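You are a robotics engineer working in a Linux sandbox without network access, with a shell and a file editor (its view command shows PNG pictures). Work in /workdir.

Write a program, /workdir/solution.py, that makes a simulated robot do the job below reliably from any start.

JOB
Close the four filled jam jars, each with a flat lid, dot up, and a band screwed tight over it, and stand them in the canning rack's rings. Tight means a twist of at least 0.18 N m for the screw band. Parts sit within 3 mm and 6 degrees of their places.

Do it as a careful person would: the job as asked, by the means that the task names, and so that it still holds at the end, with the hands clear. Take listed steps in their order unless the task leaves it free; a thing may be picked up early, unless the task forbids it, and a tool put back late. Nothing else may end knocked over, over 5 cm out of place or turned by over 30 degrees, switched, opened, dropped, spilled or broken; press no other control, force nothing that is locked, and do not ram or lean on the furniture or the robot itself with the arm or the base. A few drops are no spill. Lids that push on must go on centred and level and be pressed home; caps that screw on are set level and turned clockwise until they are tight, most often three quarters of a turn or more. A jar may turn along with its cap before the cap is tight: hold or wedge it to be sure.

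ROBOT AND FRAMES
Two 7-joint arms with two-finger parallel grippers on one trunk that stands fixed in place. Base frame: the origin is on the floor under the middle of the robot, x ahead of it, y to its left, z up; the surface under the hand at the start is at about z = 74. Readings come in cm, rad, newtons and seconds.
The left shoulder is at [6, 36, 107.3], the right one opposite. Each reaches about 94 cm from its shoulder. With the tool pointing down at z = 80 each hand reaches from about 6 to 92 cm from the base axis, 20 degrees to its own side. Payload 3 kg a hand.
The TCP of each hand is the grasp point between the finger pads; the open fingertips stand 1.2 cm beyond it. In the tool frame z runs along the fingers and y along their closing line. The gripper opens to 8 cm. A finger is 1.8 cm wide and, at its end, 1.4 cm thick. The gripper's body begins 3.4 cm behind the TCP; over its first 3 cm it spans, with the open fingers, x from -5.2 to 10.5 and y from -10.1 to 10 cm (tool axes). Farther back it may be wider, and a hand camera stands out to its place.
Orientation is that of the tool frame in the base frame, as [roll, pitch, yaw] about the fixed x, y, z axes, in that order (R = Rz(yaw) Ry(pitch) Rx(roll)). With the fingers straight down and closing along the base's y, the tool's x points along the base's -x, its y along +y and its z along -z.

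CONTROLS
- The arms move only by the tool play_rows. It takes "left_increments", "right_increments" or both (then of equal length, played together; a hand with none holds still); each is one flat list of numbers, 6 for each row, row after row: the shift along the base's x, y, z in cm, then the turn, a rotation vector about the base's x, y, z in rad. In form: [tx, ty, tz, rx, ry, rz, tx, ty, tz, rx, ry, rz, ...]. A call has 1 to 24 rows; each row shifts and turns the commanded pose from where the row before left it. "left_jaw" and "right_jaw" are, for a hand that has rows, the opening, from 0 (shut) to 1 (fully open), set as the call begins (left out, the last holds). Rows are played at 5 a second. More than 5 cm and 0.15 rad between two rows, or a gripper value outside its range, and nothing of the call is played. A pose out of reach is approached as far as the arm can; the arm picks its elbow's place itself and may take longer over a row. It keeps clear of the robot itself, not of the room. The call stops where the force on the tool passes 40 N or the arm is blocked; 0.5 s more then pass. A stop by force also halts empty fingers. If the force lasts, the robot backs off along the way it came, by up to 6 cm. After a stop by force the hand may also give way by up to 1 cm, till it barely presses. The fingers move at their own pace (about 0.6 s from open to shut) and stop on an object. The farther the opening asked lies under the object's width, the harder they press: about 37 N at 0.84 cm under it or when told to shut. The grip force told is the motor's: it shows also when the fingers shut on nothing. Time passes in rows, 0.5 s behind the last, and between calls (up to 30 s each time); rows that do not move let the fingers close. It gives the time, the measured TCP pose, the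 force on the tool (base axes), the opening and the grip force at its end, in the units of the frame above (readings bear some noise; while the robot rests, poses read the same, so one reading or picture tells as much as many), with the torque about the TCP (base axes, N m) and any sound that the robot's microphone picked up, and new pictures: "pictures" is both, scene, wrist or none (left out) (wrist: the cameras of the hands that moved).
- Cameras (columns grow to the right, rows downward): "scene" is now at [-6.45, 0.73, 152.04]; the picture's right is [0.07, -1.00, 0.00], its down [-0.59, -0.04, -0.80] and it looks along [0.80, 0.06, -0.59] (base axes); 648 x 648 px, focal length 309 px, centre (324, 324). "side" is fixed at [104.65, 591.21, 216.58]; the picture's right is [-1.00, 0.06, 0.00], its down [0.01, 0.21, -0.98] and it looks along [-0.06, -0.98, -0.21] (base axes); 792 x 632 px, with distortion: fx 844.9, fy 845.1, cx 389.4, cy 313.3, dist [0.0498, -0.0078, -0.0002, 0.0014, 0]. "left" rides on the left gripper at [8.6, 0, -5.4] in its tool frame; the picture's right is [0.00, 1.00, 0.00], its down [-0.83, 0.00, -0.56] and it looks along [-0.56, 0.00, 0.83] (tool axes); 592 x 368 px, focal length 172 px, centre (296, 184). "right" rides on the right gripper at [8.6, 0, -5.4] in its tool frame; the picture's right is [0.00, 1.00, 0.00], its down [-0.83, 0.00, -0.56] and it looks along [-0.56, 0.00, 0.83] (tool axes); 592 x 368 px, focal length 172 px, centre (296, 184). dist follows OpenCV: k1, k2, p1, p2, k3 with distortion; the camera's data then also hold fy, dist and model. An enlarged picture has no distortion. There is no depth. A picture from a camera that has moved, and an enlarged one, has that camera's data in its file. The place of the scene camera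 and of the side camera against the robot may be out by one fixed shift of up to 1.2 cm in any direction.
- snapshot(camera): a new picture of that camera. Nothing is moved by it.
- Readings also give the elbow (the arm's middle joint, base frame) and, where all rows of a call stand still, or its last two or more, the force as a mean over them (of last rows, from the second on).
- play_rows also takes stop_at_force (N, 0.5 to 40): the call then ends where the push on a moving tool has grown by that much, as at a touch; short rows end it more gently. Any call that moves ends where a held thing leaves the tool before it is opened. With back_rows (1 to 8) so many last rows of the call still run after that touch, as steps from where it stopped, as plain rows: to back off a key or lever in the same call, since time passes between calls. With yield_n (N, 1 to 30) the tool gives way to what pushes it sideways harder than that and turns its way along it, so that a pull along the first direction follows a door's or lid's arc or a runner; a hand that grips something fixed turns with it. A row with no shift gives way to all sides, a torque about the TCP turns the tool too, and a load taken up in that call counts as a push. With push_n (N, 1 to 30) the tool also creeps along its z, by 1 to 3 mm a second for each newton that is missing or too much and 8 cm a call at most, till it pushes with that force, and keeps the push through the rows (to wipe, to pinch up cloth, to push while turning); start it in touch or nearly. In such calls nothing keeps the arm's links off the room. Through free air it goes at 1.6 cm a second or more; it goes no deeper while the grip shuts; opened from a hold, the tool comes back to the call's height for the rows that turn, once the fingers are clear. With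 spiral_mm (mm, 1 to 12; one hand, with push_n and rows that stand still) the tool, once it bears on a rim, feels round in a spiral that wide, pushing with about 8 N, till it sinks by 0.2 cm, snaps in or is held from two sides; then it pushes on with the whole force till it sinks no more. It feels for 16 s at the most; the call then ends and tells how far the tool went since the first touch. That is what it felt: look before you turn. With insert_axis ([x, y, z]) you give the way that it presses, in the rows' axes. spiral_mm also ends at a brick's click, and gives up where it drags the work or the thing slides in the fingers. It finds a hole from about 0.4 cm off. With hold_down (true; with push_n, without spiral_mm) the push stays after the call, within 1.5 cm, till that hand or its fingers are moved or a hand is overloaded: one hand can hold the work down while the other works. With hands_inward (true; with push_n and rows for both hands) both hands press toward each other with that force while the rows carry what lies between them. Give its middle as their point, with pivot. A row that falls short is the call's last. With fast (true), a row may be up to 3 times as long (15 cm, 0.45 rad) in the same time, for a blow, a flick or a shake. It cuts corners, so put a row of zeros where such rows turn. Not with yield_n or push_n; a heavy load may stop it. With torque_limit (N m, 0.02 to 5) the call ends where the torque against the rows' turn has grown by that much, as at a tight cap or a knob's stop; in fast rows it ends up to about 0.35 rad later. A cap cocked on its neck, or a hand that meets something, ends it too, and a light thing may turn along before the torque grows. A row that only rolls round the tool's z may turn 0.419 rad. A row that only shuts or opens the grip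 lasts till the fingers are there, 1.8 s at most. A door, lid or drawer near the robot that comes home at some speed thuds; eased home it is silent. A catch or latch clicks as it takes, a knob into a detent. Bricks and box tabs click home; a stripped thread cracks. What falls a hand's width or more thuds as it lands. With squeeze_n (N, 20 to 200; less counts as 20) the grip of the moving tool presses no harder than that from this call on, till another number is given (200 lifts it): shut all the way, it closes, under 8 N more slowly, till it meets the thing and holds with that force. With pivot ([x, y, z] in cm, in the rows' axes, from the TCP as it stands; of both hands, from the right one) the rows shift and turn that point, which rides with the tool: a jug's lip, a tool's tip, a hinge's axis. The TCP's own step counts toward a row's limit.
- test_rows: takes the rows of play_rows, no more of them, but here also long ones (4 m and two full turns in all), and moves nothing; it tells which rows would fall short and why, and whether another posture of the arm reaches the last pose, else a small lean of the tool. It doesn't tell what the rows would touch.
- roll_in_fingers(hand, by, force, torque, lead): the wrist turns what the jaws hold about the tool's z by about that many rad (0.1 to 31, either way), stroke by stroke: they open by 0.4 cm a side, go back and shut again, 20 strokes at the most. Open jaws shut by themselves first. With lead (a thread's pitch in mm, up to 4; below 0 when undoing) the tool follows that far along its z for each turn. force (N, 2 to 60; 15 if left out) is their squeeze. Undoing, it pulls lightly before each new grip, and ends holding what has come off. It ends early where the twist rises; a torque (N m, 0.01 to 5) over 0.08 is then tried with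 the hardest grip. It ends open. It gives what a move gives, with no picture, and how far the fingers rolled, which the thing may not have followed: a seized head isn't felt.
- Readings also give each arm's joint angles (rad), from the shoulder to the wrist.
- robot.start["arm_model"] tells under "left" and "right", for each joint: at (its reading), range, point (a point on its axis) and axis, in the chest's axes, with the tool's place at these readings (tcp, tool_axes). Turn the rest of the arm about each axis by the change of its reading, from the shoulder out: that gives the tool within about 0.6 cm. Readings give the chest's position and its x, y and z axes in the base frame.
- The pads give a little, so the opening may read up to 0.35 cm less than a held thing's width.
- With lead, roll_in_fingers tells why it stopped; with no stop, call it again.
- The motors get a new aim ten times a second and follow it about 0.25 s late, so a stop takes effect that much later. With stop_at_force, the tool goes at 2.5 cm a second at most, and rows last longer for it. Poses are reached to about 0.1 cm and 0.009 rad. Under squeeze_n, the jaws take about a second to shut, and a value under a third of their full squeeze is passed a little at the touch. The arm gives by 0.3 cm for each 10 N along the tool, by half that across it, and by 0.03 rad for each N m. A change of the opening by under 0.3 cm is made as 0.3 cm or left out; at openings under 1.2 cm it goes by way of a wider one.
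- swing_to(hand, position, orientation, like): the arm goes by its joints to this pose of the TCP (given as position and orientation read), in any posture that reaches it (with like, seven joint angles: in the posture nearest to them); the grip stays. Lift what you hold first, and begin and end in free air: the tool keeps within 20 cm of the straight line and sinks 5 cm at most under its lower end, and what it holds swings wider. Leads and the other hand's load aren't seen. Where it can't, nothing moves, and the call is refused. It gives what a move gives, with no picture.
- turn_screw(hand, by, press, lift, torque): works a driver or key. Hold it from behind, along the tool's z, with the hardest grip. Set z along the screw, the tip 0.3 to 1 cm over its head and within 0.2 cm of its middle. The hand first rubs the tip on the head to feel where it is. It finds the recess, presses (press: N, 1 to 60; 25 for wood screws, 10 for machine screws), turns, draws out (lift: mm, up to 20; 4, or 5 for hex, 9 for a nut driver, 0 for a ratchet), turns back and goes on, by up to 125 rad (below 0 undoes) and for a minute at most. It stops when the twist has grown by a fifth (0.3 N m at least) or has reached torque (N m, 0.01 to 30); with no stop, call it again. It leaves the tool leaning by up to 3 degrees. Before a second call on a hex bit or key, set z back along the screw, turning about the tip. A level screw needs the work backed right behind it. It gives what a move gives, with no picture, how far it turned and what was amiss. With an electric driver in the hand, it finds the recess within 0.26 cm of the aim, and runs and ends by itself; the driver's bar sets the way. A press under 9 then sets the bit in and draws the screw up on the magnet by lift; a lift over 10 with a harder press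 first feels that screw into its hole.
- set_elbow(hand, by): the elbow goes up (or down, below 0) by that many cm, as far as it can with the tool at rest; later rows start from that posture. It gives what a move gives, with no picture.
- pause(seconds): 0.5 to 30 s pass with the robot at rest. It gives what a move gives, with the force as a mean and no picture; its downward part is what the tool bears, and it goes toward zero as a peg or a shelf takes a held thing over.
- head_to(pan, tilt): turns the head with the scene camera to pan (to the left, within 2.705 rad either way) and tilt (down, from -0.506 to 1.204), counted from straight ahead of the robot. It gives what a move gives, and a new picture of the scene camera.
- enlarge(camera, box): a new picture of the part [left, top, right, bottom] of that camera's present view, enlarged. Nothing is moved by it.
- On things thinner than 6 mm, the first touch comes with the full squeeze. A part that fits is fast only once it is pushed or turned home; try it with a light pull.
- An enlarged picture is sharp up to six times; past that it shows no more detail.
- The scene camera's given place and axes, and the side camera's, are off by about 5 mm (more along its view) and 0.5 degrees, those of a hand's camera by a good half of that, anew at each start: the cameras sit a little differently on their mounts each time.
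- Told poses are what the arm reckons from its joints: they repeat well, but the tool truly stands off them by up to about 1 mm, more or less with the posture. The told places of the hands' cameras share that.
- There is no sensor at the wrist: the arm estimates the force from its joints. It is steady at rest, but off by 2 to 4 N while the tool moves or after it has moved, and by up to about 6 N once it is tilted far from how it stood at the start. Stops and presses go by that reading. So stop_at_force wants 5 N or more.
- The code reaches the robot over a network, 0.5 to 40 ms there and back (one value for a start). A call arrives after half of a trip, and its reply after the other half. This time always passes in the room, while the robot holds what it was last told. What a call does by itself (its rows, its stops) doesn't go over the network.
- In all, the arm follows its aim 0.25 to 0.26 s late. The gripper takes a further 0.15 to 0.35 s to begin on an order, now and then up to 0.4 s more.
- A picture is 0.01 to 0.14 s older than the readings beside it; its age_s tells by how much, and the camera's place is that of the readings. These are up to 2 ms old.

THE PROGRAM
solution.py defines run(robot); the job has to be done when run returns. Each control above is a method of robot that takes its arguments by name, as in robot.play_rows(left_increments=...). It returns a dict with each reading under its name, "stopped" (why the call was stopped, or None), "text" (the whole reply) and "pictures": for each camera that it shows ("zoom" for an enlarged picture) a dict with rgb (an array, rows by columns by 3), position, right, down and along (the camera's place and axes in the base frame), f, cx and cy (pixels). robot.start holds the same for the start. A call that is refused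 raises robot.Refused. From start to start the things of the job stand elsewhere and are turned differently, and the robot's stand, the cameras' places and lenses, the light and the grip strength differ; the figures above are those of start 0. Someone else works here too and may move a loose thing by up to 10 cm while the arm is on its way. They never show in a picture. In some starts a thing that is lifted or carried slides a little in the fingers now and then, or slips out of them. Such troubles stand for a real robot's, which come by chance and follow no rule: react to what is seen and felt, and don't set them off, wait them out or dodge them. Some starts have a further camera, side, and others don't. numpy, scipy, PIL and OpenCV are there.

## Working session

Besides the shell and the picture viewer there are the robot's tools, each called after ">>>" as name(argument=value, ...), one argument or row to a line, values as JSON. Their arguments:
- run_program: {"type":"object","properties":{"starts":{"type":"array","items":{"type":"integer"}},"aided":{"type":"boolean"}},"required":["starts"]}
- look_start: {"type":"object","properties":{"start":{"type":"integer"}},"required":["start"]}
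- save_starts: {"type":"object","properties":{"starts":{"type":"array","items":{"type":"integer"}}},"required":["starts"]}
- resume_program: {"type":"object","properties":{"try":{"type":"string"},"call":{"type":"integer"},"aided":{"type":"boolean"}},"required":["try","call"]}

Start 0 reads:
time: 0.0
left_position: [55.39, 28.39, 103.05]
left_orientation: [3.142, 0.0, 3.141]
left_contact_force: [0.0, 0.0, 0.0]
left_ft_torque: [0.0, 0.0, 0.0]
left_width: 8.01
left_gripper_force: 0.0
left_joint angles: [0.07, -0.096, 0.082, 2.292, 0.009, 0.946, 0.145]
left_elbow: [11.1, 35.01, 139.49]
right_position: [56.73, -18.68, 104.15]
right_orientation: [3.141, 0.0, 3.141]
right_contact_force: [0.0, 0.0, 0.0]
right_ft_torque: [0.0, 0.0, 0.0]
right_width: 8.01
right_gripper_force: 0.0
right_joint angles: [0.257, -0.003, 0.072, 2.152, 0.0, 0.993, 0.328]
right_elbow: [13.71, -33.4, 138.89]
chest position: [0.02, -0.0, 107.29]
chest axes: [[1.0, 0.0, 0.0], [0.0, 1.0, 0.0], [0.0, 0.0, 1.0]]
head pan, tilt: [0.073, 0.637]
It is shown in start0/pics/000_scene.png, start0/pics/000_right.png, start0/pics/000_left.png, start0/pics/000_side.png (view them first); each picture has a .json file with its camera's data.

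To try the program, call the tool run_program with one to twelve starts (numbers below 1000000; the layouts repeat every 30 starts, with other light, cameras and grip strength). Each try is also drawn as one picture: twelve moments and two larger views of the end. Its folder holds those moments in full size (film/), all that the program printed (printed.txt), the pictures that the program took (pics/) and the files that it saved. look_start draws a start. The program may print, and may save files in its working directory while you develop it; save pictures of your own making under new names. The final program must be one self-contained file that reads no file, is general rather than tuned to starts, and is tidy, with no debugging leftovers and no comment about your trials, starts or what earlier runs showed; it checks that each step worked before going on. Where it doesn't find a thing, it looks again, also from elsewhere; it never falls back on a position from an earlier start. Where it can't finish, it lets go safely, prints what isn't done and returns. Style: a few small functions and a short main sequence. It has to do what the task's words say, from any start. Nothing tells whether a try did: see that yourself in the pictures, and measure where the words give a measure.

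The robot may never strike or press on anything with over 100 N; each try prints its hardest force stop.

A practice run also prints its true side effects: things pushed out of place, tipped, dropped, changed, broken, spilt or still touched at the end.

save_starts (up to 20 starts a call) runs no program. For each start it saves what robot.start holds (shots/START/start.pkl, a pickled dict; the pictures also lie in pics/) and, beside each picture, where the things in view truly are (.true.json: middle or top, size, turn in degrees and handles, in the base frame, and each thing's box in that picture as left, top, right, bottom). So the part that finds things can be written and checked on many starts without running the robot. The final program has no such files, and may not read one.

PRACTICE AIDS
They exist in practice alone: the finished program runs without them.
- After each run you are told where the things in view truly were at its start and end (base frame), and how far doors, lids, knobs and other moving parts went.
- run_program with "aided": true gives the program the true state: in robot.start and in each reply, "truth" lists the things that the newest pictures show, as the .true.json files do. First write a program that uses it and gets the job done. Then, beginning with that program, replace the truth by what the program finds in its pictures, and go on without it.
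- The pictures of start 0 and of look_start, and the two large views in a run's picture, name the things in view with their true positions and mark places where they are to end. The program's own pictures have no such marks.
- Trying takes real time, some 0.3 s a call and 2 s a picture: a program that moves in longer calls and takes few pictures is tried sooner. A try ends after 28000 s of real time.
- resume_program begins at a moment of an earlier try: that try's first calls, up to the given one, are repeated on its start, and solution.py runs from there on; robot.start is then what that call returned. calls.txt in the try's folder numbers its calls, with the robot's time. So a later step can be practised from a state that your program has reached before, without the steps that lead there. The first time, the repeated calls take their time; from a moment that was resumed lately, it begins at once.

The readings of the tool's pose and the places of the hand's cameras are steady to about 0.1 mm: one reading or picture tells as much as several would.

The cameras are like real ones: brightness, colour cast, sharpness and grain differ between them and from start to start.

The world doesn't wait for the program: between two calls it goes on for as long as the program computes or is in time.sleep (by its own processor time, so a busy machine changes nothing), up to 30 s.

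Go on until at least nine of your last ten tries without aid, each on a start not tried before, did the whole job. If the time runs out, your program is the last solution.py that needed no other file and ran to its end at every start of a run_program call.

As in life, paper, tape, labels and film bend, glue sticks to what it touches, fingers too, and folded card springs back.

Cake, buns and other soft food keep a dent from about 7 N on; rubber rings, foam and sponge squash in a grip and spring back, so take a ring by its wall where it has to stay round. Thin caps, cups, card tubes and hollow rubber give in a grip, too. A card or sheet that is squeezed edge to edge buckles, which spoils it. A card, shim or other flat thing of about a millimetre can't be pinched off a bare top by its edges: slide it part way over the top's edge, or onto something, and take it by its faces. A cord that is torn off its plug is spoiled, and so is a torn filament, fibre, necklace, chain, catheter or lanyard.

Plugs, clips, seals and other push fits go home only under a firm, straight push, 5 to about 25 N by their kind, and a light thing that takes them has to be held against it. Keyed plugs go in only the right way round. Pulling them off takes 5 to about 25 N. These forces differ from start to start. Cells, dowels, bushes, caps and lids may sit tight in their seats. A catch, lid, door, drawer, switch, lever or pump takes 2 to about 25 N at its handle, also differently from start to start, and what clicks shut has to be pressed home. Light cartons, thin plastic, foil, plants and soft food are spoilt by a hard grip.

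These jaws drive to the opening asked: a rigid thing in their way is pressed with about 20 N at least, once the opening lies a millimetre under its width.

```bash
cd /workdir; ls -laR . | head -60; cat start0/pics/*.json; nproc; free -g; python3 -V
```

```text
.:
total 16
drwxr-xr-x  4 agent agent 4096 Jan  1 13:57 .
drwxr-xr-x 22 root  root  4096 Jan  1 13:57 ..
drwxr-xr-x  2 agent agent 4096 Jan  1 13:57 pics
drwxr-xr-x  3 agent agent 4096 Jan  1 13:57 start0

./pics:
total 8
drwxr-xr-x 2 agent agent 4096 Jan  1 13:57 .
drwxr-xr-x 4 agent agent 4096 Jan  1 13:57 ..

./start0:
total 12
drwxr-xr-x 3 agent agent 4096 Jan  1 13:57 .
drwxr-xr-x 4 agent agent 4096 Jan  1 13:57 ..
drwxr-xr-x 2 agent agent 4096 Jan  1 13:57 pics

./start0/pics:
total 1748
drwxr-xr-x 2 agent agent   4096 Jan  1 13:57 .
drwxr-xr-x 3 agent agent   4096 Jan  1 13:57 ..
-rw-r--r-- 1 agent agent    190 Jan  1  1970 000_left.json
-rw-r--r-- 1 agent agent 327475 Jan  1  1970 000_left.png
-rw-r--r-- 1 agent agent    195 Jan  1  1970 000_right.json
-rw-r--r-- 1 agent agent 309243 Jan  1  1970 000_right.png
-rw-r--r-- 1 agent agent    193 Jan  1  1970 000_scene.json
-rw-r--r-- 1 agent agent 590840 Jan  1  1970 000_scene.png
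-rw-r--r-- 1 agent agent    277 Jan  1  1970 000_side.json
-rw-r--r-- 1 agent agent 531539 Jan  1  1970 000_side.png
{"position": [46.7, 28.39, 108.4], "right": [0.0012, 1.0, 0.0002], "down": [0.827, -0.0012, 0.5624], "along": [0.5624, -0.0005, -0.827], "f": 171.5, "cx": 296.0, "cy": 184.0, "age_s": 0.031}{"position": [48.09, -18.63, 109.57], "right": [0.0006, 1.0, 0.0001], "down": [0.8265, -0.0006, 0.5628], "along": [0.5628, -0.0002, -0.8265], "f": 171.5, "cx": 296.0, "cy": 184.0, "age_s": 0.043}{"position": [-6.45, 0.73, 152.04], "right": [0.0728, -0.9973, 0.0], "down": [-0.593, -0.0433, -0.804], "along": [0.8019, 0.0586, -0.5946], "f": 308.6, "cx": 324.0, "cy": 324.0, "age_s": 0.042}{"position": [104.65, 591.21, 216.58], "right": [-0.9982, 0.0601, 0.0], "down": [0.0127, 0.2114, -0.9773], "along": [-0.0587, -0.9755, -0.2118], "f": 844.9, "cx": 389.4, "cy": 313.3, "fy": 845.1, "dist": [0.0498, -0.0078, -0.0002, 0.0014, 0], "model": "radial", "age_s": 0.022}2
               total        used        free      shared  buff/cache   available
Mem:               3           0           3           0           0           3
Swap:              0           0           0
Python 3.13.15
```

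View /workdir/start0/pics/000_scene.png

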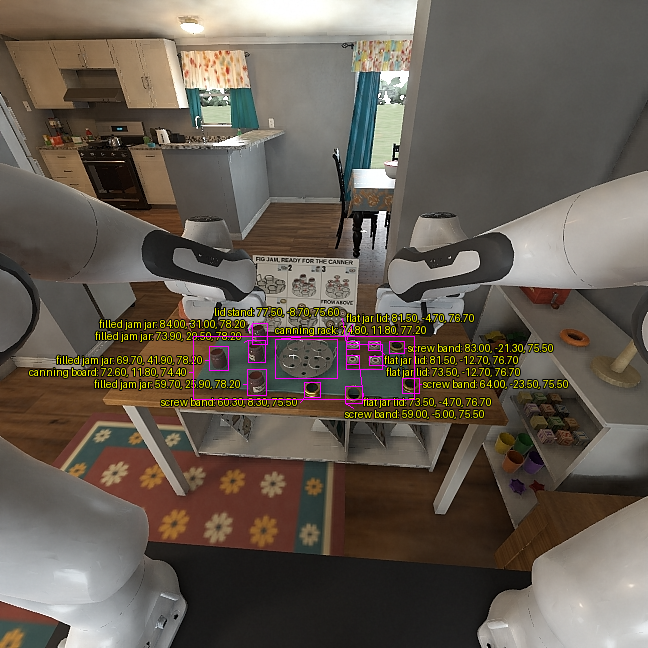

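View /workdir/start0/pics/000_right.png

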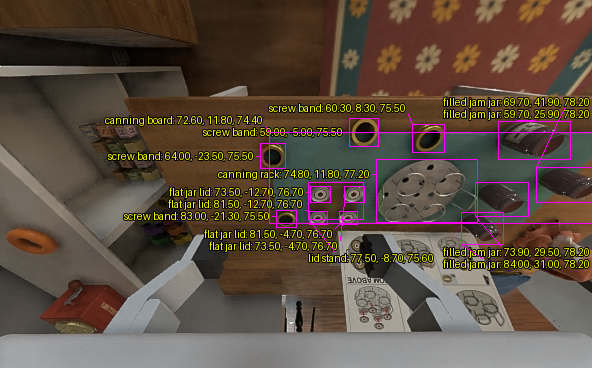

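View /workdir/start0/pics/000_left.png

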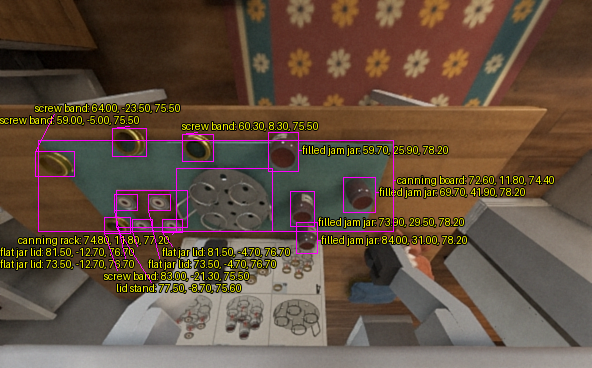

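View /workdir/start0/pics/000_side.png

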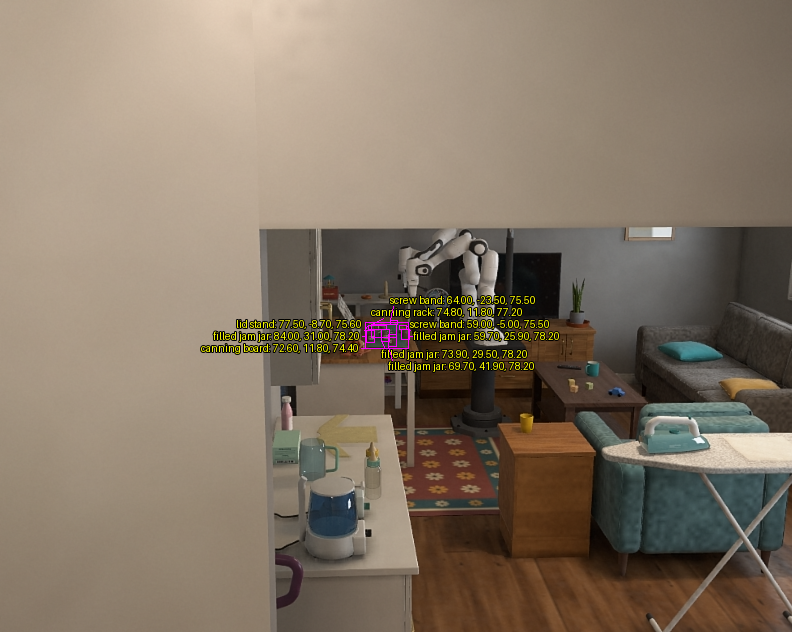

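>>> save_starts(
  starts=[0,1,2,3,4,5,6,7,8,9,10,11,12,13,14,15,16,17,18,19],
)

```text
shots/0: start.pkl, pics/000_scene.true.json, pics/000_right.true.json, pics/000_left.true.json, pics/000_side.true.json
shots/1: start.pkl, pics/000_scene.true.json, pics/000_right.true.json, pics/000_left.true.json, pics/000_side.true.json
shots/2: start.pkl, pics/000_scene.true.json, pics/000_right.true.json, pics/000_left.true.json
shots/3: start.pkl, pics/000_scene.true.json, pics/000_right.true.json, pics/000_left.true.json
shots/4: start.pkl, pics/000_scene.true.json, pics/000_right.true.json, pics/000_left.true.json
shots/5: start.pkl, pics/000_scene.true.json, pics/000_right.true.json, pics/000_left.true.json, pics/000_side.true.json
shots/6: start.pkl, pics/000_scene.true.json, pics/000_right.true.json, pics/000_left.true.json
shots/7: start.pkl, pics/000_scene.true.json, pics/000_right.true.json, pics/000_left.true.json, pics/000_side.true.json
shots/8: start.pkl, pics/000_scene.true.json, pics/000_right.true.json, pics/000_left.true.json
shots/9: start.pkl, pics/000_scene.true.json, pics/000_right.true.json, pics/000_left.true.json
shots/10: start.pkl, pics/000_scene.true.json, pics/000_right.true.json, pics/000_left.true.json
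shots/11: start.pkl, pics/000_scene.true.json, pics/000_right.true.json, pics/000_left.true.json, pics/000_side.true.json
shots/12: start.pkl, pics/000_scene.true.json, pics/000_right.true.json, pics/000_left.true.json, pics/000_side.true.json
shots/13: start.pkl, pics/000_scene.true.json, pics/000_right.true.json, pics/000_left.true.json
shots/14: start.pkl, pics/000_scene.true.json, pics/000_right.true.json, pics/000_left.true.json, pics/000_side.true.json
shots/15: start.pkl, pics/000_scene.true.json, pics/000_right.true.json, pics/000_left.true.json, pics/000_side.true.json
shots/16: start.pkl, pics/000_scene.true.json, pics/000_right.true.json, pics/000_left.true.json, pics/000_side.true.json
shots/17: start.pkl, pics/000_scene.true.json, pics/000_right.true.json, pics/000_left.true.json
shots/18: start.pkl, pics/000_scene.true.json, pics/000_right.true.json, pics/000_left.true.json
shots/19: start.pkl, pics/000_scene.true.json, pics/000_right.true.json, pics/000_left.true.json
```

```bash
cd /workdir; cat shots/0/pics/000_scene.true.json; echo; python3 -c "
import pickle
s=pickle.load(open('shots/0/start.pkl','rb'))
for k,v in s.items():
    if k=='pictures':
        for c,p in v.items(): print(c,{a:(b if a!='rgb' else b.shape) for a,b in p.items()})
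    else: print(k,':',v)
"; pip list 2>/dev/null
```

```text
{"time_s": 0.0, "things": [{"name": "canning rack", "centre": [74.8, 11.8, 77.2], "size": [21.8, 19.6, 4.8], "yaw": -90.0, "tilt": 0, "foot_top_z": [74.8, 79.6], "box": [275, 339, 337, 378]}, {"name": "filled jam jar", "centre": [73.9, 29.5, 78.2], "size": [5.4, 5.4, 6.8], "yaw": -146.0, "tilt": 0, "foot_top_z": [74.8, 81.6], "box": [248, 340, 265, 362]}, {"name": "flat jar lid", "centre": [81.5, -4.7, 76.7], "size": [4.7, 4.7, 0.5], "yaw": -90.0, "tilt": 0, "foot_top_z": [76.4, 76.9], "box": [346, 341, 359, 349]}, {"name": "filled jam jar", "centre": [84.0, 31.0, 78.2], "size": [5.4, 5.4, 6.8], "yaw": -153.0, "tilt": 0, "foot_top_z": [74.8, 81.6], "box": [252, 323, 267, 344]}, {"name": "flat jar lid", "centre": [81.5, -12.7, 76.7], "size": [4.7, 4.7, 0.5], "yaw": -90.0, "tilt": 0, "foot_top_z": [76.4, 76.9], "box": [368, 341, 380, 350]}, {"name": "filled jam jar", "centre": [59.7, 25.9, 78.2], "size": [5.4, 5.4, 6.8], "yaw": -46.0, "tilt": 0, "foot_top_z": [74.8, 81.6], "box": [247, 369, 266, 395]}, {"name": "flat jar lid", "centre": [73.5, -4.7, 76.7], "size": [4.7, 4.7, 0.5], "yaw": -90.0, "tilt": 0, "foot_top_z": [76.4, 76.9], "box": [346, 355, 359, 364]}, {"name": "filled jam jar", "centre": [69.7, 41.9, 78.2], "size": [5.4, 5.4, 6.8], "yaw": 116.0, "tilt": 0, "foot_top_z": [74.8, 81.6], "box": [209, 346, 228, 370]}, {"name": "flat jar lid", "centre": [73.5, -12.7, 76.7], "size": [4.7, 4.7, 0.5], "yaw": -90.0, "tilt": 0, "foot_top_z": [76.4, 76.9], "box": [369, 356, 382, 365]}, {"name": "screw band", "centre": [83.0, -21.3, 75.5], "size": [5.4, 5.4, 1.4], "yaw": -28.0, "tilt": 0, "foot_top_z": [74.8, 76.2], "box": [389, 341, 404, 353]}, {"name": "screw band", "centre": [60.3, 8.3, 75.5], "size": [5.4, 5.4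, 1.4], "yaw": 166.0, "tilt": 0, "foot_top_z": [74.8, 76.2], "box": [304, 382, 320, 397]}, {"name": "screw band", "centre": [59.0, -5.0, 75.5], "size": [5.4, 5.4, 1.4], "yaw": 13.0, "tilt": 17, "foot_top_z": [73.8, 77.1], "box": [345, 386, 362, 403]}, {"name": "screw band", "centre": [64.0, -23.5, 75.5], "size": [5.4, 5.4, 1.4], "yaw": -118.0, "tilt": 0, "foot_top_z": [74.8, 76.2], "box": [402, 378, 419, 393]}, {"name": "lid stand", "centre": [77.5, -8.7, 75.6], "size": [12.6, 12.6, 1.6], "yaw": -90.0, "tilt": 0, "foot_top_z": [74.8, 76.4], "box": [346, 344, 382, 369]}, {"name": "canning board", "centre": [72.6, 11.8, 74.4], "size": [72.0, 26.5, 0.8], "yaw": -90.0, "tilt": 0, "foot_top_z": [74.0, 74.8], "box": [193, 336, 414, 399]}]}
stopped : None
text : time: 0.0
left_position: [55.39, 28.39, 103.05]
left_orientation: [3.142, 0.0, 3.141]
left_contact_force: [0.0, 0.0, 0.0]
left_ft_torque: [0.0, 0.0, 0.0]
left_width: 8.01
left_gripper_force: 0.0
left_joint angles: [0.07, -0.096, 0.082, 2.292, 0.009, 0.946, 0.145]
left_elbow: [11.1, 35.01, 139.49]
right_position: [56.73, -18.68, 104.15]
right_orientation: [3.141, 0.0, 3.141]
right_contact_force: [0.0, 0.0, 0.0]
right_ft_torque: [0.0, 0.0, 0.0]
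right_width: 8.01
right_gripper_force: 0.0
right_joint angles: [0.257, -0.003, 0.072, 2.152, 0.0, 0.993, 0.328]
right_elbow: [13.71, -33.4, 138.89]
chest position: [0.02, -0.0, 107.29]
chest axes: [[1.0, 0.0, 0.0], [0.0, 1.0, 0.0], [0.0, 0.0, 1.0]]
head pan, tilt: [0.073, 0.637]
time : 0.0
left_position : [55.39, 28.39, 103.05]
left_orientation : [3.142, 0.0, 3.141]
left_contact_force : [0.0, 0.0, 0.0]
left_ft_torque : [0.0, 0.0, 0.0]
left_width : 8.01
left_gripper_force : 0.0
left_joint angles : [0.07, -0.096, 0.082, 2.292, 0.009, 0.946, 0.145]
left_elbow : [11.1, 35.01, 139.49]
right_position : [56.73, -18.68, 104.15]
right_orientation : [3.141, 0.0, 3.141]
right_contact_force : [0.0, 0.0, 0.0]
right_ft_torque : [0.0, 0.0, 0.0]
right_width : 8.01
right_gripper_force : 0.0
right_joint angles : [0.257, -0.003, 0.072, 2.152, 0.0, 0.993, 0.328]
right_elbow : [13.71, -33.4, 138.89]
chest position : [0.02, -0.0, 107.29]
chest axes : [[1.0, 0.0, 0.0], [0.0, 1.0, 0.0], [0.0, 0.0, 1.0]]
head pan, tilt : [0.073, 0.637]
scene {'position': array([ -6.45,   0.73, 152.04]), 'right': array([ 0.0728, -0.9973,  0.    ]), 'down': array([-0.593 , -0.0433, -0.804 ]), 'along': array([ 0.8019,  0.0586, -0.5946]), 'f': 308.6, 'cx': 324.0, 'cy': 324.0, 'age_s': 0.042, 'rgb': (648, 648, 3)}
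right {'position': array([ 48.09, -18.63, 109.57]), 'right': array([6.e-04, 1.e+00, 1.e-04]), 'down': array([ 8.265e-01, -6.000e-04,  5.628e-01]), 'along': array([ 5.628e-01, -2.000e-04, -8.265e-01]), 'f': 171.5, 'cx': 296.0, 'cy': 184.0, 'age_s': 0.043, 'rgb': (368, 592, 3)}
left {'position': array([ 46.7 ,  28.39, 108.4 ]), 'right': array([1.2e-03, 1.0e+00, 2.0e-04]), 'down': array([ 0.827 , -0.0012,  0.5624]), 'along': array([ 5.624e-01, -5.000e-04, -8.270e-01]), 'f': 171.5, 'cx': 296.0, 'cy': 184.0, 'age_s': 0.031, 'rgb': (368, 592, 3)}
side {'position': array([104.65, 591.21, 216.58]), 'right': array([-0.9982,  0.0601,  0.    ]), 'down': array([ 0.0127,  0.2114, -0.9773]), 'along': array([-0.0587, -0.9755, -0.2118]), 'f': 844.9, 'cx': 389.4, 'cy': 313.3, 'fy': 845.1, 'dist': array([ 0.0498, -0.0078, -0.0002,  0.0014,  0.    ]), 'model': 'radial', 'age_s': 0.022, 'rgb': (632, 792, 3)}
arm_model : {'left': {'at': [0.07051, -0.09547, 0.08151, 2.29109, 0.00908, 0.94597, 0.14539], 'range': [[-2.86234, 2.86234], [-1.72788, 1.72788], [-2.86234, 2.86234], [0.10472, 3.03687], [-2.86234, 2.86234], [-0.57596, 3.12414], [-3.64774, 2.07694]], 'point': [[6.0, 36.0, 0.0], [6.0, 36.0, 0.0], [3.0, 36.21, 31.46], [11.11, 34.97, 32.24], [46.68, 29.65, 16.45], [46.68, 29.65, 16.45], [55.39, 28.38, 5.75]], 'axis': [[0.0, 0.0, -1.0], [0.0704, 0.9975, 0.0], [0.095, -0.0067, -0.9955], [0.1511, 0.9885, 0.0078], [-0.8022, 0.118, 0.5853], [0.1458, 0.9893, 0.0003], [0.0004, -0.0004, 1.0]], 'slides': [False, False, False, False, False, False, False], 'tcp': [55.38, 28.38, -4.25], 'tool_axes': [[-1.0, 0.0008, 0.0004], [0.0008, 1.0, 0.0004], [-0.0004, 0.0004, -1.0]]}, 'right': {'at': [0.25709, -0.00314, 0.07156, 2.15251, 0.00017, 0.99222, 0.32865], 'range': [[-2.86234, 2.86234], [-1.72788, 1.72788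], [-2.86234, 2.86234], [0.10472, 3.03687], [-2.86234, 2.86234], [-0.57596, 3.12414], [-3.64774, 2.07694]], 'point': [[6.0, -36.0, 0.0], [6.0, -36.0, 0.0], [5.9, -36.03, 31.6], [13.71, -33.36, 31.63], [48.41, -21.53, 17.54], [48.41, -21.53, 17.54], [56.74, -18.69, 6.84]], 'axis': [[0.0, 0.0, 1.0], [-0.2543, 0.9671, 0.0], [-0.0031, -0.0008, 1.0], [-0.3229, 0.9465, -0.0002], [0.7925, 0.2702, -0.5468], [-0.3227, 0.9465, 0.0], [0.0, 0.0, -1.0]], 'slides': [False, False, False, False, False, False, False], 'tcp': [56.74, -18.69, -3.16], 'tool_axes': [[-1.0, 0.0, 0.0], [0.0, 1.0, 0.0], [0.0, 0.0, -1.0]]}}
```

>>> save_starts(
  starts=[20,21,22,23,24,25,26,27,28,29],
)

```text
shots/20: start.pkl, pics/000_scene.true.json, pics/000_right.true.json, pics/000_left.true.json
shots/21: start.pkl, pics/000_scene.true.json, pics/000_right.true.json, pics/000_left.true.json
shots/22: start.pkl, pics/000_scene.true.json, pics/000_right.true.json, pics/000_left.true.json, pics/000_side.true.json
shots/23: start.pkl, pics/000_scene.true.json, pics/000_right.true.json, pics/000_left.true.json
shots/24: start.pkl, pics/000_scene.true.json, pics/000_right.true.json, pics/000_left.true.json
shots/25: start.pkl, pics/000_scene.true.json, pics/000_right.true.json, pics/000_left.true.json
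shots/26: start.pkl, pics/000_scene.true.json, pics/000_right.true.json, pics/000_left.true.json, pics/000_side.true.json
shots/27: start.pkl, pics/000_scene.true.json, pics/000_right.true.json, pics/000_left.true.json, pics/000_side.true.json
shots/28: start.pkl, pics/000_scene.true.json, pics/000_right.true.json, pics/000_left.true.json
shots/29: start.pkl, pics/000_scene.true.json, pics/000_right.true.json, pics/000_left.true.json
```

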